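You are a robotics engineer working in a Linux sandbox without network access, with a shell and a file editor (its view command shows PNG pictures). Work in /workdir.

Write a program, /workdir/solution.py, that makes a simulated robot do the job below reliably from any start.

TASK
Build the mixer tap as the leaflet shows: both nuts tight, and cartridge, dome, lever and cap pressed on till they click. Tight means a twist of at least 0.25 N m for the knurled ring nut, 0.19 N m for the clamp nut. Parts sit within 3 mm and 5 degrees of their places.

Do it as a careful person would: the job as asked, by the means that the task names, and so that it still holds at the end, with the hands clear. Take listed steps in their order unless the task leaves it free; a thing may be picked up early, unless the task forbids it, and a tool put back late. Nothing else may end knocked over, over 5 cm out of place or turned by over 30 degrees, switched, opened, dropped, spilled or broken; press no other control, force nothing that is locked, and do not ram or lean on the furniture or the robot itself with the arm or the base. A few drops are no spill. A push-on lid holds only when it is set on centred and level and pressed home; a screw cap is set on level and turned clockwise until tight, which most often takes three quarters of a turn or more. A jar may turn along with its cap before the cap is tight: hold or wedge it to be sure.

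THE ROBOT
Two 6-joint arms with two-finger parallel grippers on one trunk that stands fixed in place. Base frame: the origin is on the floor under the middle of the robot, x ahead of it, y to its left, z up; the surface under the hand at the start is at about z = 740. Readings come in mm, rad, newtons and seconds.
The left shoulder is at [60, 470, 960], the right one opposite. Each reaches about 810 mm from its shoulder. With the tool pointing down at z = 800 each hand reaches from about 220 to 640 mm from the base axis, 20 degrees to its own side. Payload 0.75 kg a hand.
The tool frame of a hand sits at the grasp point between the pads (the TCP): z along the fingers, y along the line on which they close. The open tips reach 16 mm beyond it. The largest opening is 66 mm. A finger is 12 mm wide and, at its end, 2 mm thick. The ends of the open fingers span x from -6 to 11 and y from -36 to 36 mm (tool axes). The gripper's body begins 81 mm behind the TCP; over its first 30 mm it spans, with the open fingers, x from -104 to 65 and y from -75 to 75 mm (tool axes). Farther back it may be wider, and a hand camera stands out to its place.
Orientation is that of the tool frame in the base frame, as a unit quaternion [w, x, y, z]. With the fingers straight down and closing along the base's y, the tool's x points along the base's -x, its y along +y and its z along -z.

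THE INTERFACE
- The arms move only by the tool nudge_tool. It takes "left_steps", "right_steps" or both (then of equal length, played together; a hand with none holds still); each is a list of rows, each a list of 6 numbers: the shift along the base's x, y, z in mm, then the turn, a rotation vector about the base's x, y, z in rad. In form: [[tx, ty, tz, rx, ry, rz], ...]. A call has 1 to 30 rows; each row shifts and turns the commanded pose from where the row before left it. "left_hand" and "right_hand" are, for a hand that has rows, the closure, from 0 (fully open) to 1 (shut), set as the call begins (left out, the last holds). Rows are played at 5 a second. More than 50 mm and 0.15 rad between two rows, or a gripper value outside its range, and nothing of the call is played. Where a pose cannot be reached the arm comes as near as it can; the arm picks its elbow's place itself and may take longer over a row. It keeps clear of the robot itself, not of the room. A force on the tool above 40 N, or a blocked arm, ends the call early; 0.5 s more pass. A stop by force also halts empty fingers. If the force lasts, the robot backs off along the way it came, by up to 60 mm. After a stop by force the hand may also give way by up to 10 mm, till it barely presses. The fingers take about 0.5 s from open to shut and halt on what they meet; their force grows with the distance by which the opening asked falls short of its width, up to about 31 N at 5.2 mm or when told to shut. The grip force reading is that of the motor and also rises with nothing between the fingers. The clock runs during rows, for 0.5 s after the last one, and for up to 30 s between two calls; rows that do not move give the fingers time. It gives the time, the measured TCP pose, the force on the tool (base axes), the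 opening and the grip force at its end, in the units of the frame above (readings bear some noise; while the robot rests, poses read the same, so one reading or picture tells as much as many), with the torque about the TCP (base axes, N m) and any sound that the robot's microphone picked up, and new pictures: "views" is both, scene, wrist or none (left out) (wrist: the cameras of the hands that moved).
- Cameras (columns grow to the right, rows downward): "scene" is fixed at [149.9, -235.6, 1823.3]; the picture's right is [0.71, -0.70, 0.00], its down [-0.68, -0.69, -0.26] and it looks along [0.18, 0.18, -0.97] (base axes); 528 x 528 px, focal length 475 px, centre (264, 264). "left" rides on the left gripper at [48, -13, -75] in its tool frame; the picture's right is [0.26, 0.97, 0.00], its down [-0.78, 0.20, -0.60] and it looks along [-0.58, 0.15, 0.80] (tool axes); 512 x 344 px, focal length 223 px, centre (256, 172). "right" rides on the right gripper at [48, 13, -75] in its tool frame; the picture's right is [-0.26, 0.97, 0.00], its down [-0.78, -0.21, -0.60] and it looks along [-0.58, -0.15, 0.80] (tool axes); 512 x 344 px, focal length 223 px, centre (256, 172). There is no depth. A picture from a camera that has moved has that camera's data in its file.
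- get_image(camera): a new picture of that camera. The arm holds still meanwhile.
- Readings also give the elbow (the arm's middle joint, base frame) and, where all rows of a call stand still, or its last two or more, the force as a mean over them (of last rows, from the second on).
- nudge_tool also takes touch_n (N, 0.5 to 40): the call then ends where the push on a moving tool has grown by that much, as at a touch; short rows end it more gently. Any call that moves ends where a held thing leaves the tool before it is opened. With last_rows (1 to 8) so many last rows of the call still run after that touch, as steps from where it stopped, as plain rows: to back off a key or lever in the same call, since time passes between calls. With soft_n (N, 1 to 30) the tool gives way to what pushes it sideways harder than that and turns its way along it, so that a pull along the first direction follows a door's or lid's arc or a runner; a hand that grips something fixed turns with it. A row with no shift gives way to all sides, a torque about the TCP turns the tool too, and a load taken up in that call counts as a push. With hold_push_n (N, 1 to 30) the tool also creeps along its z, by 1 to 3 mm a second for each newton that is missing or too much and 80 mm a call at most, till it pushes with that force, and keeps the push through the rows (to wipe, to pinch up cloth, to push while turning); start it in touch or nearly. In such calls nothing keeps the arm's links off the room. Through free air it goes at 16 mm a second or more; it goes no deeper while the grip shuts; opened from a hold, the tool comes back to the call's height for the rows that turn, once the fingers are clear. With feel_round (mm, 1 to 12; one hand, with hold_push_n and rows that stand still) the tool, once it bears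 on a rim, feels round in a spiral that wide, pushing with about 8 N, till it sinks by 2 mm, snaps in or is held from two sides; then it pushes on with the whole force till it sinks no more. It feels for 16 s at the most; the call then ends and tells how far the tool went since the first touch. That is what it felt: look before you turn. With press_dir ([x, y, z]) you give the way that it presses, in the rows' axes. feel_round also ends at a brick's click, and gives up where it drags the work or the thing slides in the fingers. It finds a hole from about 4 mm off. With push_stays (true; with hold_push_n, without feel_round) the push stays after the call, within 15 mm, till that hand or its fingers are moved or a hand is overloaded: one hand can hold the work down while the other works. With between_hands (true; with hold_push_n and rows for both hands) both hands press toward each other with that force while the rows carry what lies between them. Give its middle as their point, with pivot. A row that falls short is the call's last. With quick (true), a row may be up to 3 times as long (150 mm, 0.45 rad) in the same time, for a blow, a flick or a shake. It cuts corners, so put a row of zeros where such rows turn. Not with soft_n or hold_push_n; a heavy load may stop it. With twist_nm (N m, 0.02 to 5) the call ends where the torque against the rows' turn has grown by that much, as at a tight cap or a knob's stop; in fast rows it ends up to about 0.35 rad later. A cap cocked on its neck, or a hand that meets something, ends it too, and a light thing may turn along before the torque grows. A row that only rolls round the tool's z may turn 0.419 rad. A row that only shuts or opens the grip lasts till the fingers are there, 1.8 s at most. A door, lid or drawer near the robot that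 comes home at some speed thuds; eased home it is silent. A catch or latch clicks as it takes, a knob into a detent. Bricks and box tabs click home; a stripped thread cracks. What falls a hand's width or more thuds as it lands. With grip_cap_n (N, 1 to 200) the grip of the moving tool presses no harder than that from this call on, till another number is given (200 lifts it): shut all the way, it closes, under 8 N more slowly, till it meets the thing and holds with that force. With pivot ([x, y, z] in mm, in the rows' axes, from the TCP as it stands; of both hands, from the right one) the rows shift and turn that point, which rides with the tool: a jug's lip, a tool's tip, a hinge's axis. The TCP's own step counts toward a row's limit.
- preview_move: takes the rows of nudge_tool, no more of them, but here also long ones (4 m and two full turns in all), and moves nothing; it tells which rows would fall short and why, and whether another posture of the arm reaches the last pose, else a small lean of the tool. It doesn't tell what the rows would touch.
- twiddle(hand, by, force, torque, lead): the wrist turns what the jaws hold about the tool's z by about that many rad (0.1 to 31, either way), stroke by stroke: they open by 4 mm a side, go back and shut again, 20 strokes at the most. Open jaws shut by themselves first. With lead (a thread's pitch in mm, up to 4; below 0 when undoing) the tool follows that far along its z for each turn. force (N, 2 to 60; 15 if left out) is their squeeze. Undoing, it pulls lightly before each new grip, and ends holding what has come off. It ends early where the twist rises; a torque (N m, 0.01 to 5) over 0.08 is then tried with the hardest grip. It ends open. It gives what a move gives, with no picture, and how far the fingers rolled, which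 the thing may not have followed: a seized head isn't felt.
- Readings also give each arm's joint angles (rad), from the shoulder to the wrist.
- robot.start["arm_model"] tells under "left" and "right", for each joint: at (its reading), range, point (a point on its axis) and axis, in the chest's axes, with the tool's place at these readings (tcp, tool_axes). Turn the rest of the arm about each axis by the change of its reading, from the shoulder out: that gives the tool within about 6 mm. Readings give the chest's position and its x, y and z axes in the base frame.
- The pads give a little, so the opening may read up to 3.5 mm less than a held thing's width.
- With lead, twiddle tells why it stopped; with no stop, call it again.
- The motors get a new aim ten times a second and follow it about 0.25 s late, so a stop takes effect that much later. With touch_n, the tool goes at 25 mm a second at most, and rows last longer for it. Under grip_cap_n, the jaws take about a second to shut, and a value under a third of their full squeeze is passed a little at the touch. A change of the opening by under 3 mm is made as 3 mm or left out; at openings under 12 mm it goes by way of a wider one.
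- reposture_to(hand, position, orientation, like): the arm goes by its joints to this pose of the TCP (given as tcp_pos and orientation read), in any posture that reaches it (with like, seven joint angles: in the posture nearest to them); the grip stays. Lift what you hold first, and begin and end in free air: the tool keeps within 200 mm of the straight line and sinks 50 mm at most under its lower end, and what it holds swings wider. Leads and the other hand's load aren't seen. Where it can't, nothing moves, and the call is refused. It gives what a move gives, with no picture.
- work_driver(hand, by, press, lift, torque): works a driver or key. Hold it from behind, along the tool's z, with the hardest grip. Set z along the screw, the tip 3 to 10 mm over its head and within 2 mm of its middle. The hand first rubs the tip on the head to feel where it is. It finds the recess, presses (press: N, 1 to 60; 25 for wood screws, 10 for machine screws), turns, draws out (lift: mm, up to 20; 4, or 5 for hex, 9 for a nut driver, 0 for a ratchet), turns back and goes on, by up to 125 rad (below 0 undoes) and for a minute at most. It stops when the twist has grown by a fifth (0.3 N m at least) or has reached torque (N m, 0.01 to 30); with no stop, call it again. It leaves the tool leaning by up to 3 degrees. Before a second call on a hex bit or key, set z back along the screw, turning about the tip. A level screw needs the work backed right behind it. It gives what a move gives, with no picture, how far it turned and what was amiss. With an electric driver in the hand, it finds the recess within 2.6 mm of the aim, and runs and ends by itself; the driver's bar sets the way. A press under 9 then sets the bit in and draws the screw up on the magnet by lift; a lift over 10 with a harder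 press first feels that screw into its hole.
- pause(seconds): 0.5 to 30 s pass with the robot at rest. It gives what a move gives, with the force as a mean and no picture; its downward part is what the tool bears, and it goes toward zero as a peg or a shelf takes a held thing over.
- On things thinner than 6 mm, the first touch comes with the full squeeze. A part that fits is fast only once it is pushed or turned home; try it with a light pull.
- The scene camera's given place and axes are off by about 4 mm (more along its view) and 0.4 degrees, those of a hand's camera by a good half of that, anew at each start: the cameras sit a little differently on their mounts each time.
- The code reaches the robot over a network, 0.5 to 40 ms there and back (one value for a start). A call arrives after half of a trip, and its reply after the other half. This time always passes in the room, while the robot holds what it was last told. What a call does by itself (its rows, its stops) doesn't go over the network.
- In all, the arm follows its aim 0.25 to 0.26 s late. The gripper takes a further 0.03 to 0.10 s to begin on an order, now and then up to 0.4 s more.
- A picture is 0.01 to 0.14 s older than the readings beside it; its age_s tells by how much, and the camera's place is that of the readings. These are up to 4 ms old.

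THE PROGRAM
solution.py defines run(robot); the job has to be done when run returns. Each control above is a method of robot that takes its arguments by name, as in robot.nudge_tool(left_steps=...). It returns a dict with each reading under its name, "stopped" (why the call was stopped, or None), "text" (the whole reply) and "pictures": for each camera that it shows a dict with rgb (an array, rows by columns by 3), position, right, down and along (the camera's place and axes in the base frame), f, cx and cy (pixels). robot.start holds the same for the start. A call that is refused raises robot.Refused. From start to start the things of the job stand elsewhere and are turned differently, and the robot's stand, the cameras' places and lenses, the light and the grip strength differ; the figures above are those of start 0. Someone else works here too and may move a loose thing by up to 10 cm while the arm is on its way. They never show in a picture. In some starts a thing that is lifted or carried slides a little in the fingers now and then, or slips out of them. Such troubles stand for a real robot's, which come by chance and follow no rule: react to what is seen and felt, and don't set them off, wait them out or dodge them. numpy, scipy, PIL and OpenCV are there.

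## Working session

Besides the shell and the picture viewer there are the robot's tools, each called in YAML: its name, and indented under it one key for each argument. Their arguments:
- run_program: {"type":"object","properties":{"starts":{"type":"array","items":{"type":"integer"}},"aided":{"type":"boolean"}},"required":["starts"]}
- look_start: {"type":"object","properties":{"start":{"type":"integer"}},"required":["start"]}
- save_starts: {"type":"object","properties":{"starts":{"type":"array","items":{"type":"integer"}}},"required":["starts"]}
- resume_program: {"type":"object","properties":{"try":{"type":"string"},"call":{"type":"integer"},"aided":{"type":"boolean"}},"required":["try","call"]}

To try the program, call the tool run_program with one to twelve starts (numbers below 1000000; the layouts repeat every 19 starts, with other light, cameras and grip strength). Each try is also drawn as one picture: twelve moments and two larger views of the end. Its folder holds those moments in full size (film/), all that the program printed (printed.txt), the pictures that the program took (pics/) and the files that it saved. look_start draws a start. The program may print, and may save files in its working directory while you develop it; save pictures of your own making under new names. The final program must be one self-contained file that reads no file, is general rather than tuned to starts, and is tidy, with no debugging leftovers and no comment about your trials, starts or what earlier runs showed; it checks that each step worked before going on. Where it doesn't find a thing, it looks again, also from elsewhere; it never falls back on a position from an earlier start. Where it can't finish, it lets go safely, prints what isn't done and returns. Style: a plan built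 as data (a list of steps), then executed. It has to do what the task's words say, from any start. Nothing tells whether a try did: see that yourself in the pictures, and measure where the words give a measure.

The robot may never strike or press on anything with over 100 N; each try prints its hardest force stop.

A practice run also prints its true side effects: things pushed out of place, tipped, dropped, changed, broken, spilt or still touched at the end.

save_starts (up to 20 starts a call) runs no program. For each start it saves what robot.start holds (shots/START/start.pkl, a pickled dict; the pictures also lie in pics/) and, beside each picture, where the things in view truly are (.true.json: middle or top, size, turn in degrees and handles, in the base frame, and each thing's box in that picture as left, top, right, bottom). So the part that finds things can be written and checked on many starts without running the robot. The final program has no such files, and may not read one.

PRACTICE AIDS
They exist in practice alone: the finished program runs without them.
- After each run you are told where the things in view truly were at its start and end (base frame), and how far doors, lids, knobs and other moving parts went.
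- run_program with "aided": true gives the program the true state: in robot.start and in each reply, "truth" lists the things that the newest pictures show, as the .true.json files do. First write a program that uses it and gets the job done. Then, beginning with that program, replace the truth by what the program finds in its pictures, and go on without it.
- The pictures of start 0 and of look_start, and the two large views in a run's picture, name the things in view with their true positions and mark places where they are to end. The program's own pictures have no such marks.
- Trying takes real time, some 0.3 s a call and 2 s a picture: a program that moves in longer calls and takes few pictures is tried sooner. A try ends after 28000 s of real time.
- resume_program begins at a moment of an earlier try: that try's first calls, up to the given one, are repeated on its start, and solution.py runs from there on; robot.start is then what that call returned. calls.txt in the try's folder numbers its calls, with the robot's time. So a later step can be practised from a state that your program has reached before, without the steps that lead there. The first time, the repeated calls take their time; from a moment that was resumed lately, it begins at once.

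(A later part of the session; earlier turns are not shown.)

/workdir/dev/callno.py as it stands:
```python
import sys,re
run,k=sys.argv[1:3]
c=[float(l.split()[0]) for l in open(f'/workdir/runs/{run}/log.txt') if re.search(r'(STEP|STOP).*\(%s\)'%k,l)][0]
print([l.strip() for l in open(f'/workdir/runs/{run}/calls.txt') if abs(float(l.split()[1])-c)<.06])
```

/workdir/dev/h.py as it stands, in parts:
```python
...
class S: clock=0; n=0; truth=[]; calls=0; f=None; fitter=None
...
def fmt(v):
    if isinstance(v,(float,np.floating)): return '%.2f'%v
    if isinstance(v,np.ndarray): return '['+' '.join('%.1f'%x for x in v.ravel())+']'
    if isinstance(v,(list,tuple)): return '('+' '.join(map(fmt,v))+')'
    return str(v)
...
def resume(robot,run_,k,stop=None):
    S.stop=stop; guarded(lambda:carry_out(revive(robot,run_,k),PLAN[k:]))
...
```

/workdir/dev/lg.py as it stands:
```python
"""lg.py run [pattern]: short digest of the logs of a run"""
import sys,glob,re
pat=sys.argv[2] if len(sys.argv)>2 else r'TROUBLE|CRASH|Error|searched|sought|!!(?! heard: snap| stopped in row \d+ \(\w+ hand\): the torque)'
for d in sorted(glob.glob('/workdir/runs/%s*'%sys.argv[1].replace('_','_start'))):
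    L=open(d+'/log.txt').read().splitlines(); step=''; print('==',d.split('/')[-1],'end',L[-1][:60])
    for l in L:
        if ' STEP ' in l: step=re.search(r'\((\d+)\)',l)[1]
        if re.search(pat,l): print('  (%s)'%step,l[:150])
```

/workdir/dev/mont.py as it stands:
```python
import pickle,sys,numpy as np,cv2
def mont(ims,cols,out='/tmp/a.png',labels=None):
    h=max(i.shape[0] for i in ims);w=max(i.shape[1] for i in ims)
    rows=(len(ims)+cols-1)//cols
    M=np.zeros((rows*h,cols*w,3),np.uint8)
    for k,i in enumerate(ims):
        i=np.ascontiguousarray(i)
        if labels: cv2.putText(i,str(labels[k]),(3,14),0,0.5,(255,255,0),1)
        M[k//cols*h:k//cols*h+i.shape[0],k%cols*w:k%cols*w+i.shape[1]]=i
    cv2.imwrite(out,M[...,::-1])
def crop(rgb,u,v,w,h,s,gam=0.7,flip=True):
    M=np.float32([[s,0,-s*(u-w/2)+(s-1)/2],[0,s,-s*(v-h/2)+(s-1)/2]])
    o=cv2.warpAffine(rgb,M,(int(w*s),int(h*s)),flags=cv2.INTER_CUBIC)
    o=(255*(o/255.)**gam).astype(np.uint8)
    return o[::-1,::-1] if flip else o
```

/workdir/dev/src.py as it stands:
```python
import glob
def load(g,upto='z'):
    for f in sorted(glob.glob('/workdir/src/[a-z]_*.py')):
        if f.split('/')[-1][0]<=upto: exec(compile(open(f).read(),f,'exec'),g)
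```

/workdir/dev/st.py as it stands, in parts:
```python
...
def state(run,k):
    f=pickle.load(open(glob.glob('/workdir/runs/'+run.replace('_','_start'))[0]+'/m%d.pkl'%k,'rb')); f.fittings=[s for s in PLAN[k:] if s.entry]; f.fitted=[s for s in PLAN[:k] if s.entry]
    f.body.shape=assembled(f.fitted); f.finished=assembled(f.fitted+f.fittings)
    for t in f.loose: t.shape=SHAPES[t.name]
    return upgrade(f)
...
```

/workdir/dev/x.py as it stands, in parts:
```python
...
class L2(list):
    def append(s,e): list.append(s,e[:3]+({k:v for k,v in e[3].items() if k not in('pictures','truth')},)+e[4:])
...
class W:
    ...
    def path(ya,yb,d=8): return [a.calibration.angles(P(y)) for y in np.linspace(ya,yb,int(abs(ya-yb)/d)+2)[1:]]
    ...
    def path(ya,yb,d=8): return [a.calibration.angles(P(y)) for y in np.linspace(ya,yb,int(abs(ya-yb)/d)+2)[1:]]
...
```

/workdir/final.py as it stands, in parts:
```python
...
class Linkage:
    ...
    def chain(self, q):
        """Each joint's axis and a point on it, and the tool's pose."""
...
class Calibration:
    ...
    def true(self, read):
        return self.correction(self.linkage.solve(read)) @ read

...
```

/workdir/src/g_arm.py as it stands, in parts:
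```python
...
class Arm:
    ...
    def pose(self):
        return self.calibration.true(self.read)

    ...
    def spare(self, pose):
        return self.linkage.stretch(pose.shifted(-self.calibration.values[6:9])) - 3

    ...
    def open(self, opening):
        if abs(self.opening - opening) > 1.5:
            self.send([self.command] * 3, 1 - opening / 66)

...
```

run_program:
  starts: [77,81,82,83,84,90,91,92,93,94]
  aided: true

```text
start 77: the program ran to its end; ended at 1167 s after 573 calls; force stops 0; side effects: none; picture: runs/039_start77/film.png
truly, at the start (base frame, mm): base seal middle [416.0, 26.0, 765.0], turned -90.0 degrees; base ring middle [541.0, 33.0, 762.0], turned -101.0 degrees; slide ring middle [416.0, 111.0, 766.0], turned -90.0 degrees; swivel spout middle [528.0, -300.0, 787.0], turned 0.0 degrees; slide ring middle [516.0, 111.0, 766.0], turned -90.0 degrees; limiter ring middle [367.0, -35.0, 760.0], turned 70.0 degrees; knurled ring nut middle [378.0, 198.0, 762.0], turned -55.0 degrees; tap cartridge middle [370.0, -156.0, 774.0], turned 23.0 degrees; clamp nut middle [539.0, 204.0, 766.0], turned -37.0 degrees; dome cover middle [461.0, -289.0, 772.0], turned -90.0 degrees; mixer lever middle [358.0, -378.0, 769.0], turned -14.0 degrees; lever cap middle [430.0, -359.0, 761.0], turned 47.0 degrees; tap body middle [491.0, -99.0, 820.0], turned -90.0 degrees; fudge box middle [496.0, -512.0, 749.0], turned -3.0 degrees; tap parts board middle [466.0, -99.0, 760.0], turned -90.0 degrees; brown mailer left inner wall middle [408.0, -583.0, 741.0], turned to 0.0 degrees (shut 90.0, open 0.0)
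truly, at the end (base frame, mm): base seal middle [491.0, -100.0, 772.0], turned -157.0 degrees; base ring middle [491.0, -100.0, 781.0], turned 142.0 degrees; swivel spout middle [405.0, -97.0, 825.0], turned -92.0 degrees; slide ring middle [490.0, -100.0, 790.0], turned -137.0 degrees; limiter ring middle [491.0, -99.0, 897.0], turned -171.0 degrees; knurled ring nut middle [491.0, -99.0, 863.0], turned -169.0 degrees; clamp nut middle [491.0, -99.0, 883.0], turned -98.0 degrees; dome cover middle [491.0, -99.0, 886.0], turned -121.0 degrees; mixer lever middle [447.0, -100.0, 921.0], turned -89.0 degrees; lever cap middle [491.0, -100.0, 935.0], turned 32.0 degrees; brown mailer left inner wall middle [408.0, -583.0, 741.0], turned to 0.0 degrees (shut 90.0, open 0.0); brown mailer left front ear middle [319.0, -661.0, 741.0], turned to -0.0 degrees (shut 90.0, open 0.0); brown mailer left wall top middle [408.0, -617.0, 741.0], turned to 0.0 degrees (shut 90.0, open 0.0); fudge box middle [496.0, -512.0, 749.0], turned -3.0 degrees; brown mailer left outer wall middle [408.0, -652.0, 741.0], turned to -0.0 degrees (shut 90.0, open 0.0)
truly, parts that move: brown mailer left inner wall turns from 90 (shut) to 0 (open) degrees: 0 at the start, 0 to 0 on the way, 0 at the end; brown mailer left front ear turns from 90 (shut) to 0 (open) degrees: -0 at the start, -0 to -0 on the way, -0 at the end; brown mailer left wall top turns from 90 (shut) to 0 (open) degrees: 0 at the start, 0 to 0 on the way, 0 at the end; brown mailer left outer wall turns from 90 (shut) to 0 (open) degrees: -0 at the start, -0 to -0 on the way, -0 at the end
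the tap is built
clock 1167 cpu 91 calls 573 rss 356

start 81: the program ran to its end; ended at 1326 s after 675 calls; force stops 0; side effects: none; picture: runs/039_start81/film.png
truly, at the start (base frame, mm): base seal middle [316.0, 76.0, 765.0], turned -90.0 degrees; base ring middle [416.0, 76.0, 762.0], turned -90.0 degrees; slide ring middle [316.0, 161.0, 766.0], turned -90.0 degrees; swivel spout middle [516.0, -279.0, 761.0], turned 84.0 degrees; slide ring middle [416.0, 161.0, 766.0], turned -90.0 degrees; limiter ring middle [293.0, -38.0, 760.0], turned 125.0 degrees; knurled ring nut middle [304.0, 286.0, 762.0], turned 98.0 degrees; tap cartridge middle [297.0, -153.0, 773.0], turned -148.0 degrees; clamp nut middle [400.0, 275.0, 766.0], turned -167.0 degrees; dome cover middle [402.0, -400.0, 768.0], turned 82.0 degrees; mixer lever middle [247.0, -270.0, 769.0], turned -102.0 degrees; lever cap middle [384.0, -185.0, 761.0], turned -170.0 degrees; fudge box middle [396.0, -462.0, 749.0], turned -3.0 degrees; brown mailer left inner wall middle [308.0, -533.0, 741.0], turned to 0.0 degrees (shut 90.0, open 0.0); brown mailer left wall top middle [308.0, -567.0, 741.0], turned to 0.0 degrees (shut 90.0, open 0.0); brown mailer left back ear middle [398.0, -611.0, 741.0], turned to 0.0 degrees (shut 90.0, open 0.0)
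truly, at the end (base frame, mm): base ring middle [392.0, -48.0, 781.0], turned -1.0 degrees; swivel spout middle [306.0, -47.0, 825.0], turned -91.0 degrees; knurled ring nut middle [392.0, -48.0, 863.0], turned -126.0 degrees; tap cartridge middle [392.0, -48.0, 888.0], turned -66.0 degrees; clamp nut middle [392.0, -48.0, 883.0], turned -74.0 degrees; dome cover middle [392.0, -48.0, 886.0], turned -10.0 degrees; mixer lever middle [348.0, -48.0, 921.0], turned -91.0 degrees; lever cap middle [392.0, -48.0, 935.0], turned -110.0 degrees; brown mailer left inner wall middle [308.0, -533.0, 741.0], turned to 0.0 degrees (shut 90.0, open 0.0); cup divider middle [393.0, 584.0, 806.0], turned -90.0 degrees; brown mailer left wall top middle [308.0, -567.0, 741.0], turned to 0.0 degrees (shut 90.0, open 0.0); fudge box middle [396.0, -462.0, 749.0], turned -3.0 degrees; brown mailer left front ear middle [219.0, -611.0, 741.0], turned to -0.0 degrees (shut 90.0, open 0.0); brown mailer left outer wall middle [308.0, -602.0, 741.0], turned to -0.0 degrees (shut 90.0, open 0.0); brown mailer left back ear middle [398.0, -611.0, 741.0], turned to 0.0 degrees (shut 90.0, open 0.0); brown mailer front wall middle [218.0, -727.0, 741.0], turned to 0.0 degrees (shut 90.0, open 0.0)
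truly, parts that move: brown mailer left inner wall turns from 90 (shut) to 0 (open) degrees: 0 at the start, 0 to 0 on the way, 0 at the end; brown mailer left wall top turns from 90 (shut) to 0 (open) degrees: 0 at the start, 0 to 0 on the way, 0 at the end; brown mailer left back ear turns from 90 (shut) to 0 (open) degrees: 0 at the start, 0 to 0 on the way, 0 at the end; brown mailer left front ear turns from 90 (shut) to 0 (open) degrees: -0 at the start, -0 to -0 on the way, -0 at the end; brown mailer left outer wall turns from 90 (shut) to 0 (open) degrees: -0 at the start, -0 to -0 on the way, -0 at the end; brown mailer left lid wing turns from 90 (shut) to 0 (open) degrees: 0 at the start, 0 to 0 on the way, 0 at the end; brown mailer front wall turns from 90 (shut) to 0 (open) degrees: 0 at the start, 0 to 0 on the way, 0 at the end
fit the upper slide ring: the slide ring does not go on
tighten the clamp nut: the right hand does not get to its place
the tap is built
clock 1325 cpu 97 calls 675 rss 357

start 82: the program ran to its end; ended at 1367 s after 727 calls; force stops 0; side effects: none; picture: runs/039_start82/film.png
truly, at the start (base frame, mm): base seal middle [416.0, 76.0, 765.0], turned -90.0 degrees; base ring middle [371.0, -6.0, 762.0], turned 152.0 degrees; slide ring middle [416.0, 161.0, 766.0], turned -90.0 degrees; swivel spout middle [553.0, -265.0, 787.0], turned -5.0 degrees; slide ring middle [516.0, 161.0, 766.0], turned -90.0 degrees; limiter ring middle [458.0, -304.0, 760.0], turned -28.0 degrees; knurled ring nut middle [412.0, 270.0, 762.0], turned 71.0 degrees; tap cartridge middle [389.0, -93.0, 774.0], turned 69.0 degrees; clamp nut middle [561.0, 241.0, 766.0], turned -81.0 degrees; dome cover middle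 [461.0, -239.0, 772.0], turned -90.0 degrees; mixer lever middle [325.0, -210.0, 755.0], turned -157.0 degrees; lever cap middle [414.0, -398.0, 753.0], turned -151.0 degrees; tap body middle [491.0, -49.0, 820.0], turned -90.0 degrees; tap parts board middle [466.0, -49.0, 760.0], turned -90.0 degrees
truly, at the end (base frame, mm): base seal middle [493.0, -48.0, 772.0], turned -113.0 degrees; base ring middle [493.0, -47.0, 781.0], turned -91.0 degrees; slide ring middle [494.0, -48.0, 853.0], turned -110.0 degrees; swivel spout middle [408.0, -45.0, 825.0], turned -92.0 degrees; slide ring middle [494.0, -47.0, 790.0], turned 149.0 degrees; knurled ring nut middle [493.0, -47.0, 863.0], turned 16.0 degrees; clamp nut middle [493.0, -47.0, 883.0], turned 159.0 degrees; dome cover middle [493.0, -47.0, 886.0], turned 166.0 degrees; mixer lever middle [450.0, -49.0, 921.0], turned -87.0 degrees; lever cap middle [494.0, -47.0, 935.0], turned -161.0 degrees; brown mailer left front ear middle [319.0, -611.0, 741.0], turned to -0.0 degrees (shut 90.0, open 0.0); brown mailer left inner wall middle [408.0, -533.0, 741.0], turned to 0.0 degrees (shut 90.0, open 0.0); brown mailer left wall top middle [408.0, -567.0, 741.0], turned to 0.0 degrees (shut 90.0, open 0.0); brown mailer left outer wall middle [408.0, -602.0, 741.0], turned to -0.0 degrees (shut 90.0, open 0.0); fudge box middle [496.0, -462.0, 749.0], turned -3.0 degrees; brown mailer front wall middle [318.0, -727.0, 741.0], turned to 0.0 degrees (shut 90.0, open 0.0)
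truly, parts that move: brown mailer left front ear turns from 90 (shut) to 0 (open) degrees: -0 at the start, -0 to -0 on the way, -0 at the end; brown mailer left inner wall turns from 90 (shut) to 0 (open) degrees: 0 at the start, 0 to 0 on the way, 0 at the end; brown mailer left wall top turns from 90 (shut) to 0 (open) degrees: 0 at the start, 0 to 0 on the way, 0 at the end; brown mailer left outer wall turns from 90 (shut) to 0 (open) degrees: -0 at the start, -0 to -0 on the way, -0 at the end; brown mailer left back ear turns from 90 (shut) to 0 (open) degrees: 0 at the start, 0 to 0 on the way, 0 at the end; brown mailer left lid wing turns from 90 (shut) to 0 (open) degrees: 0 at the start, 0 to 0 on the way, 0 at the end; brown mailer front wall turns from 90 (shut) to 0 (open) degrees: 0 at the start, 0 to 0 on the way, 0 at the end
the tap is built
clock 1367 cpu 95 calls 727 rss 352

start 83: the program ran to its end; ended at 1570 s after 747 calls; force stops 0; side effects: none; picture: runs/039_start83/film.png
truly, at the start (base frame, mm): base seal middle [416.0, 26.0, 765.0], turned -90.0 degrees; base ring middle [516.0, 26.0, 762.0], turned -90.0 degrees; slide ring middle [416.0, 111.0, 766.0], turned -90.0 degrees; swivel spout middle [528.0, -300.0, 787.0], turned 0.0 degrees; slide ring middle [516.0, 111.0, 766.0], turned -90.0 degrees; limiter ring middle [372.0, -129.0, 760.0], turned 43.0 degrees; knurled ring nut middle [364.0, 239.0, 756.0], turned -168.0 degrees; tap cartridge middle [461.0, -214.0, 790.0], turned -90.0 degrees; clamp nut middle [446.0, 208.0, 766.0], turned 25.0 degrees; dome cover middle [461.0, -289.0, 772.0], turned -90.0 degrees; mixer lever middle [398.0, -333.0, 769.0], turned 0.0 degrees; lever cap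 middle [516.0, -457.0, 745.0], turned -12.0 degrees; tap body middle [491.0, -99.0, 820.0], turned -90.0 degrees; tap parts board middle [466.0, -99.0, 760.0], turned -90.0 degrees
truly, at the end (base frame, mm): base seal middle [490.0, -100.0, 772.0], turned -156.0 degrees; base ring middle [490.0, -100.0, 781.0], turned 165.0 degrees; slide ring middle [491.0, -100.0, 853.0], turned -109.0 degrees; swivel spout middle [404.0, -97.0, 825.0], turned -92.0 degrees; slide ring middle [490.0, -100.0, 790.0], turned 165.0 degrees; knurled ring nut middle [490.0, -100.0, 863.0], turned 44.0 degrees; dome cover middle [490.0, -100.0, 886.0], turned -90.0 degrees; mixer lever middle [446.0, -101.0, 921.0], turned -88.0 degrees; lever cap middle [516.0, -457.0, 745.0], turned -12.0 degrees; cup divider middle [493.0, 534.0, 806.0], turned -90.0 degrees; brown mailer left inner wall middle [408.0, -583.0, 741.0], turned to 0.0 degrees (shut 90.0, open 0.0); brown mailer left front ear middle [319.0, -661.0, 741.0], turned to -0.0 degrees (shut 90.0, open 0.0); brown mailer left wall top middle [408.0, -617.0, 741.0], turned to 0.0 degrees (shut 90.0, open 0.0); fudge box middle [496.0, -512.0, 749.0], turned -3.0 degrees; brown mailer left outer wall middle [408.0, -652.0, 741.0], turned to -0.0 degrees (shut 90.0, open 0.0)
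truly, parts that move: brown mailer left inner wall turns from 90 (shut) to 0 (open) degrees: 0 at the start, 0 to 0 on the way, 0 at the end; brown mailer left front ear turns from 90 (shut) to 0 (open) degrees: -0 at the start, -0 to -0 on the way, -0 at the end; brown mailer left wall top turns from 90 (shut) to 0 (open) degrees: 0 at the start, 0 to 0 on the way, 0 at the end; brown mailer left outer wall turns from 90 (shut) to 0 (open) degrees: -0 at the start, -0 to -0 on the way, -0 at the end; brown mailer left back ear turns from 90 (shut) to 0 (open) degrees: 0 at the start, 0 to 0 on the way, 0 at the end
set the cap on: the cap is not in sight
set the cap on: there is no way to take hold of the cap
set the cap on: the cap is not in sight
set the cap on: the cap is not in sight
not done: set the cap on; click the cap home; take the hands away
clock 1570 cpu 200 calls 747 rss 473

start 84: the program ran to its end; ended at 1285 s after 668 calls; force stops 0; side effects: none; picture: runs/039_start84/film.png
truly, at the start (base frame, mm): base seal middle [416.0, 26.0, 765.0], turned -90.0 degrees; base ring middle [516.0, 26.0, 762.0], turned -90.0 degrees; slide ring middle [416.0, 111.0, 766.0], turned -90.0 degrees; swivel spout middle [528.0, -300.0, 787.0], turned 0.0 degrees; slide ring middle [516.0, 111.0, 766.0], turned -90.0 degrees; limiter ring middle [346.0, -142.0, 752.0], turned 100.0 degrees; knurled ring nut middle [376.0, 220.0, 762.0], turned 76.0 degrees; tap cartridge middle [387.0, -67.0, 774.0], turned 124.0 degrees; clamp nut middle [531.0, 252.0, 762.0], turned 48.0 degrees; dome cover middle [461.0, -289.0, 772.0], turned -90.0 degrees; mixer lever middle [398.0, -333.0, 769.0], turned 0.0 degrees; lever cap middle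 [461.0, -420.0, 761.0], turned -13.0 degrees; tap body middle [491.0, -99.0, 820.0], turned -90.0 degrees; tap parts board middle [466.0, -99.0, 760.0], turned -90.0 degrees
truly, at the end (base frame, mm): base ring middle [491.0, -100.0, 781.0], turned 180.0 degrees; slide ring middle [492.0, -99.0, 790.0], turned -152.0 degrees; swivel spout middle [406.0, -97.0, 825.0], turned -91.0 degrees; slide ring middle [492.0, -99.0, 853.0], turned -152.0 degrees; knurled ring nut middle [491.0, -99.0, 863.0], turned 38.0 degrees; clamp nut middle [491.0, -99.0, 883.0], turned 119.0 degrees; dome cover middle [491.0, -99.0, 886.0], turned -29.0 degrees; mixer lever middle [447.0, -99.0, 921.0], turned -90.0 degrees; lever cap middle [491.0, -99.0, 935.0], turned 62.0 degrees; brown mailer left inner wall middle [408.0, -583.0, 741.0], turned to 0.0 degrees (shut 90.0, open 0.0); brown mailer left front ear middle [319.0, -661.0, 741.0], turned to -0.0 degrees (shut 90.0, open 0.0); brown mailer left wall top middle [408.0, -617.0, 741.0], turned to 0.0 degrees (shut 90.0, open 0.0); fudge box middle [496.0, -512.0, 749.0], turned -3.0 degrees; brown mailer left outer wall middle [408.0, -652.0, 741.0], turned to -0.0 degrees (shut 90.0, open 0.0); brown mailer left back ear middle [498.0, -661.0, 741.0], turned to 0.0 degrees (shut 90.0, open 0.0); brown mailer front wall middle [318.0, -777.0, 741.0], turned to 0.0 degrees (shut 90.0, open 0.0)
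truly, parts that move: brown mailer left inner wall turns from 90 (shut) to 0 (open) degrees: 0 at the start, 0 to 0 on the way, 0 at the end; brown mailer left front ear turns from 90 (shut) to 0 (open) degrees: -0 at the start, -0 to -0 on the way, -0 at the end; brown mailer left wall top turns from 90 (shut) to 0 (open) degrees: 0 at the start, 0 to 0 on the way, 0 at the end; brown mailer left outer wall turns from 90 (shut) to 0 (open) degrees: -0 at the start, -0 to -0 on the way, -0 at the end; brown mailer left back ear turns from 90 (shut) to 0 (open) degrees: 0 at the start, 0 to 0 on the way, 0 at the end; brown mailer front wall turns from 90 (shut) to 0 (open) degrees: 0 at the start, 0 to 0 on the way, 0 at the end
the tap is built
clock 1284 cpu 97 calls 668 rss 368

start 90: the program ran to its end; ended at 828 s after 417 calls; force stops 0; side effects: none; picture: runs/039_start90/film.png
truly, at the start (base frame, mm): base seal middle [416.0, 26.0, 765.0], turned -90.0 degrees; base ring middle [565.0, 36.0, 762.0], turned -175.0 degrees; slide ring middle [416.0, 111.0, 766.0], turned -90.0 degrees; swivel spout middle [528.0, -300.0, 787.0], turned 0.0 degrees; slide ring middle [516.0, 111.0, 766.0], turned -90.0 degrees; limiter ring middle [382.0, -53.0, 760.0], turned 156.0 degrees; knurled ring nut middle [363.0, 247.0, 755.0], turned 49.0 degrees; tap cartridge middle [276.0, -177.0, 758.0], turned 16.0 degrees; clamp nut middle [526.0, 253.0, 761.0], turned -150.0 degrees; dome cover middle [461.0, -289.0, 772.0], turned -90.0 degrees; mixer lever middle [356.0, -356.0, 763.0], turned 18.0 degrees; lever cap middle [527.0, -479.0, 745.0], turned 177.0 degrees; tap body middle [491.0, -99.0, 820.0], turned -90.0 degrees; tap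 parts board middle [466.0, -99.0, 760.0], turned -90.0 degrees
truly, at the end (base frame, mm): base ring middle [490.0, -101.0, 781.0], turned 126.0 degrees; swivel spout middle [404.0, -97.0, 825.0], turned -93.0 degrees; limiter ring middle [382.0, -53.0, 760.0], turned 156.0 degrees; knurled ring nut middle [490.0, -101.0, 863.0], turned -93.0 degrees; tap cartridge middle [276.0, -177.0, 758.0], turned 16.0 degrees; clamp nut middle [526.0, 253.0, 761.0], turned -150.0 degrees; dome cover middle [461.0, -289.0, 772.0], turned -90.0 degrees; mixer lever middle [356.0, -356.0, 763.0], turned 18.0 degrees; lever cap middle [527.0, -479.0, 745.0], turned 177.0 degrees; cup divider middle [493.0, 534.0, 806.0], turned -90.0 degrees; brown mailer left inner wall middle [409.0, -583.0, 741.0], turned to 0.0 degrees (shut 90.0, open 0.0); brown mailer left front ear middle [320.0, -661.0, 741.0], turned to -0.0 degrees (shut 90.0, open 0.0); brown mailer left wall top middle [409.0, -617.0, 741.0], turned to 0.0 degrees (shut 90.0, open 0.0); fudge box middle [496.0, -512.0, 749.0], turned -3.0 degrees; brown mailer left outer wall middle [409.0, -652.0, 741.0], turned to -0.0 degrees (shut 90.0, open 0.0); brown mailer left back ear middle [498.0, -661.0, 741.0], turned to 0.0 degrees (shut 90.0, open 0.0)
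truly, parts that move: brown mailer left inner wall turns from 90 (shut) to 0 (open) degrees: 0 at the start, 0 to 0 on the way, 0 at the end; brown mailer left front ear turns from 90 (shut) to 0 (open) degrees: -0 at the start, -0 to -0 on the way, -0 at the end; brown mailer left wall top turns from 90 (shut) to 0 (open) degrees: 0 at the start, 0 to 0 on the way, 0 at the end; brown mailer left outer wall turns from 90 (shut) to 0 (open) degrees: -0 at the start, -0 to -0 on the way, -0 at the end; brown mailer left back ear turns from 90 (shut) to 0 (open) degrees: 0 at the start, 0 to 0 on the way, 0 at the end
stand the cartridge up, so that it cannot roll: there is no way to take hold of the cartridge
set the cartridge in: there is no way to take hold of the cartridge
set the cartridge in: there is no way to take hold of the cartridge
set the cartridge in: there is no way to take hold of the cartridge
set the cartridge in: there is no way to take hold of the cartridge
not done: set the cartridge in; click the cartridge home; start the clamp nut; tighten the clamp nut; fit the limiter ring; set the dome on; click the dome home; set the lever on; click the lever home; set the cap on; click the cap home; take the hands away
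clock 827 cpu 134 calls 417 rss 368

start 91: the program ran to its end; ended at 1497 s after 708 calls; force stops 0; side effects: none; picture: runs/039_start91/film.png
truly, at the start (base frame, mm): base seal middle [416.0, 126.0, 765.0], turned -90.0 degrees; base ring middle [542.0, 351.0, 758.0], turned -10.0 degrees; slide ring middle [416.0, 211.0, 766.0], turned -90.0 degrees; swivel spout middle [528.0, -200.0, 787.0], turned 0.0 degrees; slide ring middle [516.0, 211.0, 766.0], turned -90.0 degrees; limiter ring middle [362.0, -40.0, 760.0], turned -78.0 degrees; knurled ring nut middle [366.0, 289.0, 762.0], turned -92.0 degrees; tap cartridge middle [459.0, -134.0, 773.0], turned 44.0 degrees; clamp nut middle [441.0, 308.0, 766.0], turned 179.0 degrees; dome cover middle [370.0, -116.0, 772.0], turned 59.0 degrees; mixer lever middle [346.0, -269.0, 769.0], turned -59.0 degrees; lever cap middle [441.0, -250.0, 761.0], turned -95.0 degrees; tap body middle [491.0, 1.0, 820.0], turned -90.0 degrees; tap parts board middle [466.0, 1.0, 760.0], turned -90.0 degrees; fudge box middle [496.0, -412.0, 749.0], turned -3.0 degrees; brown mailer left inner wall middle [408.0, -483.0, 741.0], turned to 0.0 degrees (shut 90.0, open 0.0)
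truly, at the end (base frame, mm): base ring middle [492.0, 2.0, 781.0], turned -177.0 degrees; slide ring middle [493.0, 2.0, 853.0], turned 174.0 degrees; swivel spout middle [407.0, 4.0, 825.0], turned -92.0 degrees; slide ring middle [492.0, 1.0, 790.0], turned 44.0 degrees; limiter ring middle [492.0, 2.0, 897.0], turned -153.0 degrees; knurled ring nut middle [492.0, 2.0, 863.0], turned 88.0 degrees; tap cartridge middle [492.0, 2.0, 888.0], turned 130.0 degrees; clamp nut middle [492.0, 2.0, 883.0], turned -95.0 degrees; dome cover middle [492.0, 2.0, 886.0], turned -113.0 degrees; mixer lever middle [448.0, 4.0, 921.0], turned -92.0 degrees; lever cap middle [492.0, 2.0, 935.0], turned 175.0 degrees; brown mailer left front ear middle [319.0, -561.0, 741.0], turned to -0.0 degrees (shut 90.0, open 0.0); brown mailer left inner wall middle [408.0, -483.0, 741.0], turned to 0.0 degrees (shut 90.0, open 0.0); brown mailer left wall top middle [408.0, -517.0, 741.0], turned to 0.0 degrees (shut 90.0, open 0.0); brown mailer left outer wall middle [408.0, -552.0, 741.0], turned to -0.0 degrees (shut 90.0, open 0.0); cup divider middle [493.0, 634.0, 806.0], turned -90.0 degrees
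truly, parts that move: brown mailer left inner wall turns from 90 (shut) to 0 (open) degrees: 0 at the start, 0 to 0 on the way, 0 at the end; brown mailer left front ear turns from 90 (shut) to 0 (open) degrees: -0 at the start, -0 to -0 on the way, -0 at the end; brown mailer left wall top turns from 90 (shut) to 0 (open) degrees: 0 at the start, 0 to 0 on the way, 0 at the end; brown mailer left outer wall turns from 90 (shut) to 0 (open) degrees: -0 at the start, -0 to -0 on the way, -0 at the end; brown mailer left lid wing turns from 90 (shut) to 0 (open) degrees: 0 at the start, 0 to 0 on the way, 0 at the end; brown mailer left back ear turns from 90 (shut) to 0 (open) degrees: 0 at the start, 0 to 0 on the way, 0 at the end
tighten the clamp nut: the right hand does not get to its place
the tap is built
clock 1496 cpu 96 calls 708 rss 358

start 92: the program ran to its end; ended at 1452 s after 764 calls; force stops 0; side effects: none; picture: runs/039_start92/film.png
truly, at the start (base frame, mm): base seal middle [416.0, 76.0, 765.0], turned -90.0 degrees; base ring middle [516.0, 76.0, 762.0], turned -90.0 degrees; slide ring middle [416.0, 161.0, 766.0], turned -90.0 degrees; swivel spout middle [528.0, -250.0, 787.0], turned 0.0 degrees; slide ring middle [516.0, 161.0, 766.0], turned -90.0 degrees; limiter ring middle [372.0, -71.0, 760.0], turned 135.0 degrees; knurled ring nut middle [357.0, 249.0, 760.0], turned -132.0 degrees; tap cartridge middle [455.0, -368.0, 773.0], turned 167.0 degrees; clamp nut middle [492.0, 237.0, 766.0], turned 85.0 degrees; dome cover middle [461.0, -239.0, 772.0], turned -90.0 degrees; mixer lever middle [398.0, -283.0, 769.0], turned 0.0 degrees; lever cap middle [387.0, -186.0, 761.0], turned -86.0 degrees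; tap body middle [491.0, -49.0, 820.0], turned -90.0 degrees; tap parts board middle [466.0, -49.0, 760.0], turned -90.0 degrees; fudge box middle [496.0, -462.0, 749.0], turned -3.0 degrees
truly, at the end (base frame, mm): base seal middle [493.0, -49.0, 772.0], turned -127.0 degrees; base ring middle [492.0, -49.0, 781.0], turned -151.0 degrees; swivel spout middle [407.0, -46.0, 825.0], turned -92.0 degrees; slide ring middle [493.0, -49.0, 790.0], turned 163.0 degrees; limiter ring middle [493.0, -48.0, 897.0], turned 90.0 degrees; knurled ring nut middle [493.0, -48.0, 863.0], turned 137.0 degrees; clamp nut middle [493.0, -48.0, 883.0], turned -51.0 degrees; dome cover middle [493.0, -48.0, 886.0], turned 104.0 degrees; mixer lever middle [449.0, -47.0, 921.0], turned -91.0 degrees; lever cap middle [493.0, -48.0, 935.0], turned 123.0 degrees; brown mailer left front ear middle [319.0, -611.0, 741.0], turned to -0.0 degrees (shut 90.0, open 0.0); brown mailer left inner wall middle [408.0, -533.0, 741.0], turned to 0.0 degrees (shut 90.0, open 0.0); brown mailer left wall top middle [408.0, -567.0, 741.0], turned to 0.0 degrees (shut 90.0, open 0.0); brown mailer left outer wall middle [408.0, -602.0, 741.0], turned to -0.0 degrees (shut 90.0, open 0.0); fudge box middle [496.0, -462.0, 749.0], turned -3.0 degrees; brown mailer front wall middle [318.0, -727.0, 741.0], turned to 0.0 degrees (shut 90.0, open 0.0)
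truly, parts that move: brown mailer left front ear turns from 90 (shut) to 0 (open) degrees: -0 at the start, -0 to -0 on the way, -0 at the end; brown mailer left inner wall turns from 90 (shut) to 0 (open) degrees: 0 at the start, 0 to 0 on the way, 0 at the end; brown mailer left wall top turns from 90 (shut) to 0 (open) degrees: 0 at the start, 0 to 0 on the way, 0 at the end; brown mailer left outer wall turns from 90 (shut) to 0 (open) degrees: -0 at the start, -0 to -0 on the way, -0 at the end; brown mailer left back ear turns from 90 (shut) to 0 (open) degrees: 0 at the start, 0 to 0 on the way, 0 at the end; brown mailer front wall turns from 90 (shut) to 0 (open) degrees: 0 at the start, 0 to 0 on the way, 0 at the end
tighten the ring nut: the fingers closed to 41 mm on the ring nut
the tap is built
clock 1451 cpu 90 calls 764 rss 353

start 93: the program ran to its end; ended at 1142 s after 573 calls; force stops 0; side effects: none; picture: runs/039_start93/film.png
truly, at the start (base frame, mm): base seal middle [416.0, -24.0, 765.0], turned -90.0 degrees; base ring middle [516.0, -24.0, 762.0], turned -90.0 degrees; slide ring middle [416.0, 61.0, 766.0], turned -90.0 degrees; swivel spout middle [528.0, -350.0, 787.0], turned 0.0 degrees; slide ring middle [516.0, 61.0, 766.0], turned -90.0 degrees; limiter ring middle [394.0, -131.0, 760.0], turned 86.0 degrees; knurled ring nut middle [350.0, 183.0, 755.0], turned 131.0 degrees; tap cartridge middle [387.0, -301.0, 773.0], turned 73.0 degrees; clamp nut middle [522.0, 179.0, 766.0], turned 77.0 degrees; dome cover middle [461.0, -339.0, 772.0], turned -90.0 degrees; mixer lever middle [371.0, -404.0, 769.0], turned 12.0 degrees; lever cap middle [471.0, -433.0, 761.0], turned 72.0 degrees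; tap body middle [491.0, -149.0, 820.0], turned -90.0 degrees; tap parts board middle [466.0, -149.0, 760.0], turned -90.0 degrees; fudge box middle [496.0, -562.0, 749.0], turned -3.0 degrees; brown mailer left inner wall middle [408.0, -633.0, 741.0], turned to 0.0 degrees (shut 90.0, open 0.0)
truly, at the end (base frame, mm): base seal middle [492.0, -149.0, 772.0], turned -111.0 degrees; base ring middle [491.0, -149.0, 781.0], turned -119.0 degrees; swivel spout middle [406.0, -147.0, 825.0], turned -92.0 degrees; limiter ring middle [491.0, -149.0, 897.0], turned 85.0 degrees; knurled ring nut middle [491.0, -149.0, 863.0], turned 156.0 degrees; clamp nut middle [491.0, -149.0, 883.0], turned 63.0 degrees; dome cover middle [491.0, -149.0, 886.0], turned -106.0 degrees; mixer lever middle [447.0, -149.0, 921.0], turned -90.0 degrees; lever cap middle [491.0, -149.0, 935.0], turned 152.0 degrees; cup divider middle [493.0, 484.0, 806.0], turned -90.0 degrees; brown mailer left inner wall middle [408.0, -633.0, 741.0], turned to 0.0 degrees (shut 90.0, open 0.0); fudge box middle [496.0, -562.0, 749.0], turned -3.0 degrees; brown mailer left wall top middle [408.0, -667.0, 741.0], turned to 0.0 degrees (shut 90.0, open 0.0); brown mailer left front ear middle [319.0, -711.0, 741.0], turned to -0.0 degrees (shut 90.0, open 0.0); brown mailer left outer wall middle [408.0, -702.0, 741.0], turned to -0.0 degrees (shut 90.0, open 0.0)
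truly, parts that move: brown mailer left inner wall turns from 90 (shut) to 0 (open) degrees: 0 at the start, 0 to 0 on the way, 0 at the end; brown mailer left wall top turns from 90 (shut) to 0 (open) degrees: 0 at the start, 0 to 0 on the way, 0 at the end; brown mailer left outer wall turns from 90 (shut) to 0 (open) degrees: -0 at the start, -0 to -0 on the way, -0 at the end; brown mailer left front ear turns from 90 (shut) to 0 (open) degrees: -0 at the start, -0 to -0 on the way, -0 at the end
the tap is built
clock 1142 cpu 86 calls 573 rss 354

start 94: the program ran to its end; ended at 1292 s after 669 calls; force stops 0; side effects: none; picture: runs/039_start94/film.png
truly, at the start (base frame, mm): base seal middle [416.0, 76.0, 765.0], turned -90.0 degrees; base ring middle [516.0, 76.0, 762.0], turned -90.0 degrees; slide ring middle [416.0, 161.0, 766.0], turned -90.0 degrees; swivel spout middle [528.0, -250.0, 787.0], turned 0.0 degrees; slide ring middle [516.0, 161.0, 766.0], turned -90.0 degrees; limiter ring middle [356.0, -94.0, 755.0], turned 10.0 degrees; knurled ring nut middle [389.0, 280.0, 762.0], turned -18.0 degrees; tap cartridge middle [461.0, -164.0, 790.0], turned -90.0 degrees; clamp nut middle [522.0, 288.0, 766.0], turned -73.0 degrees; dome cover middle [461.0, -239.0, 772.0], turned -90.0 degrees; mixer lever middle [354.0, -260.0, 769.0], turned -158.0 degrees; lever cap middle [395.0, -382.0, 761.0], turned -87.0 degrees; tap body middle [491.0, -49.0, 820.0], turned -90.0 degrees; tap parts board middle [466.0, -49.0, 760.0], turned -90.0 degrees
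truly, at the end (base frame, mm): base seal middle [492.0, -48.0, 772.0], turned -115.0 degrees; base ring middle [492.0, -48.0, 781.0], turned 148.0 degrees; slide ring middle [492.0, -48.0, 790.0], turned -106.0 degrees; swivel spout middle [521.0, 33.0, 825.0], turned 160.0 degrees; slide ring middle [491.0, -48.0, 853.0], turned 54.0 degrees; limiter ring middle [492.0, -48.0, 897.0], turned 138.0 degrees; knurled ring nut middle [492.0, -48.0, 863.0], turned -86.0 degrees; clamp nut middle [492.0, -48.0, 883.0], turned -162.0 degrees; dome cover middle [492.0, -48.0, 886.0], turned 2.0 degrees; mixer lever middle [448.0, -48.0, 921.0], turned -90.0 degrees; lever cap middle [492.0, -48.0, 935.0], turned 63.0 degrees; brown mailer left front ear middle [320.0, -611.0, 741.0], turned to -0.0 degrees (shut 90.0, open 0.0); brown mailer left inner wall middle [409.0, -533.0, 741.0], turned to 0.0 degrees (shut 90.0, open 0.0); brown mailer left wall top middle [409.0, -567.0, 741.0], turned to 0.0 degrees (shut 90.0, open 0.0); brown mailer left outer wall middle [409.0, -602.0, 741.0], turned to -0.0 degrees (shut 90.0, open 0.0); cup divider middle [493.0, 584.0, 806.0], turned -90.0 degrees
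truly, parts that move: brown mailer left front ear turns from 90 (shut) to 0 (open) degrees: -0 at the start, -0 to -0 on the way, -0 at the end; brown mailer left inner wall turns from 90 (shut) to 0 (open) degrees: 0 at the start, 0 to 0 on the way, 0 at the end; brown mailer left wall top turns from 90 (shut) to 0 (open) degrees: 0 at the start, 0 to 0 on the way, 0 at the end; brown mailer left outer wall turns from 90 (shut) to 0 (open) degrees: -0 at the start, -0 to -0 on the way, -0 at the end; brown mailer left back ear turns from 90 (shut) to 0 (open) degrees: 0 at the start, 0 to 0 on the way, 0 at the end; brown mailer left lid wing turns from 90 (shut) to 0 (open) degrees: 0 at the start, 0 to 0 on the way, 0 at the end
the tap is built
clock 1291 cpu 90 calls 669 rss 353
```

```bash
cd /workdir; python3 dev/lg.py 039 'TROUBLE|CRASH|Error|searched|sought|jump|!!(?! heard: snap| stopped in row \d+ \(\w+ hand\): the torque)'; sed -n '/(8) cpu/,/(11) cpu/p' runs/039_start94/log.txt | cut -c1-150
```

```text
== 039_start77 end 1161.9 STEP take the hands away (22) cpu 91 calls 572
  (3) 272.1    !! heard: thud None 
== 039_start81 end 1320.8 STEP take the hands away (22) cpu 97 calls 674
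  (1) 162.5    jump [0.5 -0.0 0.1 2.4 0.4 -1.8] [0.2 0.2 0.2 0.2 0.2 0.2] 
  (3) 271.8    !! heard: thud None 
  (7) 586.0 TROUBLE the slide ring does not go on 
  (14) 984.4    jump [-0.0 1.0 1.0 0.1 -1.3 0.0] [0.2 0.2 0.2 0.2 0.2 0.2] 
  (14) 984.4 TROUBLE the right hand does not get to its place 
== 039_start82 end 1361.7 STEP take the hands away (22) cpu 95 calls 726
== 039_start83 end 1543.5 TROUBLE the cap is not in sight 
  (15) 998.0    jump [0.1 0.6 -1.5 0.1 1.2 0.1] [0.2 0.2 0.2 0.2 0.2 0.2] 
  (20) 1193.9 searched cap True () #68 
  (20) 1193.9 TROUBLE the cap is not in sight 
  (20) 1300.9 searched cap True (([523.3 -465.8 750.8] 131.51)) #69 cap [523.3 -465.8 750.8] t131 0.32
  (20) 1300.9 TROUBLE there is no way to take hold of the cap 
  (20) 1344.9 searched cap False () #70 
  (20) 1435.9 searched cap True () #71 
  (20) 1435.9 TROUBLE the cap is not in sight 
  (20) 1543.5 searched cap True () #72 
  (20) 1543.5 TROUBLE the cap is not in sight 
== 039_start84 end 1279.8 STEP take the hands away (22) cpu 97 calls 667
  (6) 462.3 searched spout False (([522.0 -292.3 787.0] 3.55)) #29 spout [522.0 -292.3 787.0] t3 0.65
== 039_start90 end 811.9 TROUBLE there is no way to take hold of the cartridge 
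  (1) 88.7 TROUBLE there is no way to take hold of the cartridge 
  (10) 579.4    jump [-0.1 -0.6 1.4 0.1 -1.0 0.1] [0.2 0.2 0.2 0.2 0.2 0.2] 
  (11) 724.1 searched cartridge False (([261.5 -168.2 757.4] 90.01)) #43 cartridge [261.5 -168.2 757.4] t90 0.66
  (11) 724.1 TROUBLE there is no way to take hold of the cartridge 
  (11) 754.0 searched cartridge False (([261.4 -168.1 757.4] 90.01)) #44 cartridge [261.4 -168.1 757.4] t90 0.63
  (11) 754.0 TROUBLE there is no way to take hold of the cartridge 
  (11) 783.5 searched cartridge False (([261.3 -168.1 757.4] 90.01)) #45 cartridge [261.3 -168.1 757.4] t90 0.64
  (11) 783.5 TROUBLE there is no way to take hold of the cartridge 
  (11) 811.9 searched cartridge False (([261.5 -168.2 757.4] 90.01)) #46 cartridge [261.5 -168.2 757.4] t90 0.64
  (11) 811.9 TROUBLE there is no way to take hold of the cartridge 
== 039_start91 end 1485.3 STEP take the hands away (22) cpu 96 calls 706
  (1) 172.5    jump [-0.0 -0.2 0.2 1.0 0.1 -1.2] [0.2 0.2 0.2 0.2 0.2 0.2] 
  (1) 174.4    jump [0.1 -0.0 2.3 -0.4 -6.9 0.6] [0.2 2.8 3.1 0.2 0.9 0.2] 
  (1) 177.9    jump [2.4 -1.7 0.2 -0.1 -0.3 -0.2] [1.5 0.2 0.2 0.3 0.2 0.3] 
  (14) 1041.7    jump [-0.0 1.3 0.2 0.1 0.5 -0.2] [0.2 0.2 0.2 0.2 0.2 0.2] 
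  (14) 1041.7 TROUBLE the right hand does not get to its place 
  (18) 1390.2    jump [0.3 -0.1 0.2 2.0 0.0 -2.3] [0.2 0.2 0.2 0.2 0.2 0.2] 
  (18) 1395.2    jump [0.0 0.1 -0.3 -1.4 -0.7 2.3] [0.2 0.2 0.2 0.2 0.2 0.2] 
== 039_start92 end 1445.8 STEP take the hands away (22) cpu 90 calls 763
  (0) 36.5    jump [0.2 1.1 -2.0 -0.2 1.1 -0.1] [0.2 0.2 0.3 0.2 0.2 0.2] 
  (3) 285.7    jump [0.5 0.5 -2.1 -0.1 0.9 0.0] [0.2 0.2 0.2 0.2 0.2 0.2] 
  (5) 421.4 searched limiter ring False (([383.4 -90.2 760.1] 0.00)) #23 limiter ring [383.4 -90.2 760.1] t0 0.86
  (10) 801.5 TROUBLE the fingers closed to 41 mm on the ring nut 
  (10) 880.9    jump [0.0 0.9 -1.6 0.0 0.9 0.3] [0.2 0.2 0.2 0.2 0.2 0.2] 
  (18) 1383.6    jump [-0.1 -0.9 1.4 0.1 -1.1 -0.4] [0.2 0.2 0.2 0.2 0.2 0.2] 
== 039_start93 end 1137.0 STEP take the hands away (22) cpu 86 calls 572
== 039_start94 end 1280.1 STEP take the hands away (22) cpu 90 calls 667
  (3) 246.7    jump [0.1 0.5 -1.7 -0.1 1.1 0.3] [0.2 0.2 0.2 0.2 0.2 0.2] 
  (10) 760.6    jump [-0.1 0.9 -1.8 0.1 0.9 0.2] [0.2 0.2 0.2 0.2 0.2 0.2] 
  (10) 761.5    jump [0.1 0.6 1.6 -0.1 -0.9 -0.0] [0.2 0.2 0.2 0.2 0.2 0.2] 
521.0 STEP start the ring nut (8) cpu 68 calls 274
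521.0 pick left ring nut (0 0 0) [389.5 299.9 761.9] tilt 0.01 slant 0.01 
531.4 see ring nut 0.73 [0.2 0.5 -0.0] [0.0 0.0 0.0] #34 T[389.0 281.0 762.0] t0 y-18
535.8 at [0.1 0.4 -0.8] [0.1 0.9 3.0] 
539.3 set down ring nut [316.3 115.7 740.0] tilt 0.00 slant 0.00 
542.8 load ring nut 54.00 0.61 [0.0 -0.1 -0.3] [-0.6 -0.3 -0.1] #35 T[314.0 96.0 768.0] t0 y-47
546.1 down [1.0 -0.2 0.4] [0.5 -0.3 9.2] 
551.1 see ring nut 0.60 [0.3 0.3 0.0] [-0.0 -0.0 0.0] #36 T[317.0 96.0 746.0] t0 y-47
551.1 pick right ring nut (0 10 0) [317.7 115.8 746.0] tilt 0.00 slant 10.00 
561.5 see ring nut 0.64 [0.6 -0.3 0.0] [0.0 -0.0 0.0] #37 T[317.0 96.0 746.0] t0 y-47
569.7 at [-0.6 0.7 -1.0] [5.4 12.1 4.1] 
578.0 load ring nut 54.00 0.47 [-0.3 0.1 -1.3] [-0.0 0.0 0.0] #38 T[495.0 -49.0 908.0] t1 y-78
578.0 body 0.64 plate 40.00 [-0.0 0.1 -0.0] 0.23 #39 T[492.0 -48.0 820.0] t0 y-90
581.5 over right (0 10 0) 10.54 [-0.1 -0.5 134.5 -0.1 -0.4] 
583.1 lower [-1.3 0.2 125.1 -0.0 -0.1] [1.5 1.2 2.2] 
584.6 lower [-1.3 0.3 115.9 -0.0 -0.1] [0.5 1.3 3.3] 
586.2 lower [-0.2 -0.2 106.6 0.2 -0.1] [1.0 1.4 3.1] 
588.9 started 60 [-0.0 0.0 105.6 0.0 -0.3] [-10.6 -12.3 0.4] 
593.2 STEP point the spout to the front (9) cpu 71 calls 314
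600.6 body 0.78 plate 127.72 [-0.2 -0.2 -0.0] 0.27 #40 T[492.0 -48.0 820.0] t0 y-90
600.6 on tap? spout 0.46 [0.5 0.3 38.2] 0.44 0.13 #41 T[406.0 -48.0 823.0] t2 y-90
613.9 pointed 22.20 [-0.4 -0.2 -1.1] [8.5 12.4 -4.6] 
625.6 body 0.78 plate 127.60 [0.1 -0.0 -0.0] 0.31 #42 T[492.0 -48.0 820.0] t0 y-90
625.6 on tap? spout 0.50 [0.9 0.9 38.3] 0.08 1.87 #43 T[406.0 -49.0 823.0] t1 y-89
625.6 STEP tighten the ring nut (10) cpu 72 calls 332
634.8 body 0.78 plate 126.09 [-0.0 0.1 -0.0] 0.32 #44 T[492.0 -48.0 820.0] t0 y-90
638.4 body 0.68 plate 34.95 [0.3 -0.0 -0.0] 0.32 #45 T[492.0 -48.0 820.0] t0 y-90
655.1 turn 186 slant 15.11 twist 0.01 0.12 [-11.2 -14.3 0.1] 
658.2 body 0.72 plate 41.00 [-0.6 0.2 -0.0] 0.23 #46 T[492.0 -48.0 820.0] t0 y-90
673.2 turn 294 slant 10.04 twist 0.04 0.10 [-13.3 -14.3 0.7] 
676.3 body 0.73 plate 45.96 [0.2 0.2 -0.0] 0.26 #47 T[492.0 -48.0 820.0] t0 y-90
690.8 turn 420 slant 14.99 twist -0.01 0.11 [-11.5 -14.1 -0.2] 
693.6 body 0.71 plate 40.00 [0.1 -0.3 -0.0] 0.25 #48 T[492.0 -48.0 820.0] t0 y-90
707.7 turn 528 slant 10.04 twist 0.01 0.09 [-11.9 -12.8 1.0] 
710.7 body 0.71 plate 43.00 [-0.1 -0.1 -0.0] 0.24 #49 T[492.0 -48.0 820.0] t0 y-90
722.5 turn 636 slant 10.05 twist 0.00 0.09 [-11.4 -13.5 -0.1] 
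725.6 body 0.72 plate 43.00 [-0.0 0.2 -0.0] 0.33 #50 T[492.0 -48.0 820.0] t0 y-90
737.8 turn 744 slant 10.06 twist -0.02 0.05 [-11.6 -13.0 1.1] 
740.9 body 0.65 plate 44.00 [-0.5 -0.0 -0.0] -0.04 #51 T[492.0 -48.0 820.0] t0 y-90
752.7 turn 852 slant 10.04 twist 0.04 0.12 [-10.3 -12.2 -0.1] 
755.7 body 0.65 plate 43.00 [0.5 -0.4 -0.0] 0.25 #52 T[491.0 -48.0 820.0] t0 y-90
760.6    jump [-0.1 0.9 -1.8 0.1 0.9 0.2] [0.2 0.2 0.2 0.2 0.2 0.2] 
761.5    jump [0.1 0.6 1.6 -0.1 -0.9 -0.0] [0.2 0.2 0.2 0.2 0.2 0.2] 
771.7 turn 960 slant 8.99 twist 0.02 0.09 [-11.3 -13.3 -9.0] 
774.7 body 0.66 plate 41.00 [-0.6 -0.1 -0.0] 0.56 #53 T[491.0 -49.0 820.0] t0 y-90
786.7 turn 1068 slant 10.15 twist 0.04 0.09 [-9.5 -11.4 -0.4] 
789.8 body 0.66 plate 45.00 [0.1 -0.1 0.0] 0.33 #54 T[491.0 -49.0 820.0] t0 y-90
804.5 turn 1176 slant 9.92 twist 0.07 0.13 [-11.7 -13.5 0.4] 
807.5 body 0.58 plate 45.00 [-0.1 0.2 -0.0] 0.26 #55 T[491.0 -49.0 820.0] t0 y-90
815.7    !! stopped in row 4 (right hand): the torque grew by the amount asked; the commanded pose is now the measured one 
817.1 careful 1200 twist 0.27 0.30 [-0.4 -0.3 -4.9] 
818.4 careful 1203 twist 0.37 0.36 [14.1 12.3 1.9] 
819.8 careful 1206 twist 0.41 0.42 [14.1 11.7 1.3] 
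821.1 careful 1209 twist 0.44 0.46 [14.1 12.4 1.2] 
822.5 careful 1212 twist 0.50 0.50 [14.2 12.0 0.8] 
827.4 STEP set the cartridge in (11) cpu 76 calls 430
```

```bash
cd /workdir; cat >> dev/h.py <<'E'
_send=Arm.send
def traced(arm,commands,closure=None,**o):
    r=_send(arm,commands,closure,**o)
    fr=sys._getframe(1); names=[]
    while fr and len(names)<3: names.append(fr.f_code.co_name); fr=fr.f_back
    loc=sys._getframe(1).f_locals; goal=loc['path'][-1] if 'path' in loc and len(loc['path']) else None
    miss='' if goal is None else 'miss %s dq %s'%(fmt(arm.pose.p-arm.calibration.true(arm.linkage.chain(goal)[2]).p),fmt(np.degrees(arm.q-goal)))
    odd=[l for l in arm.reply['text'].split('\n') if not l.startswith(('left','right','chest','clock','force','mean','picture'))]
    with open('trace.txt','a') as t: t.write('%.1f %s %s n%d %s sp%d %s lead %s off %s F%s w%.0f %s\n'%(S.clock,arm.hand[0],'<'.join(names),len(commands),fmt(arm.pose.p),arm.spare(arm.pose),miss,fmt(np.degrees(commands[-1]-arm.q)),fmt(arm.play.state[:3]),fmt(arm.force),arm.opening,' | '.join(odd)[:200]))
    return r
Arm.send=traced
E
python3 dev/callno.py 039_start94 10; python3 dev/callno.py 039_start92 10;  python3 dev/callno.py 039_start81 14; python3 dev/callno.py 039_start91 14; cat > solution.py <<'E'
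import sys; sys.path.insert(0,'/workdir/dev')
import h
def run(robot): h.resume(robot,'039_start94',10,11)
E
```

```text
['332 625.6 s nudge_tool']
['368 686.6 s nudge_tool']
['483 955.8 s nudge_tool']
['477 1009.9 s nudge_tool']
```

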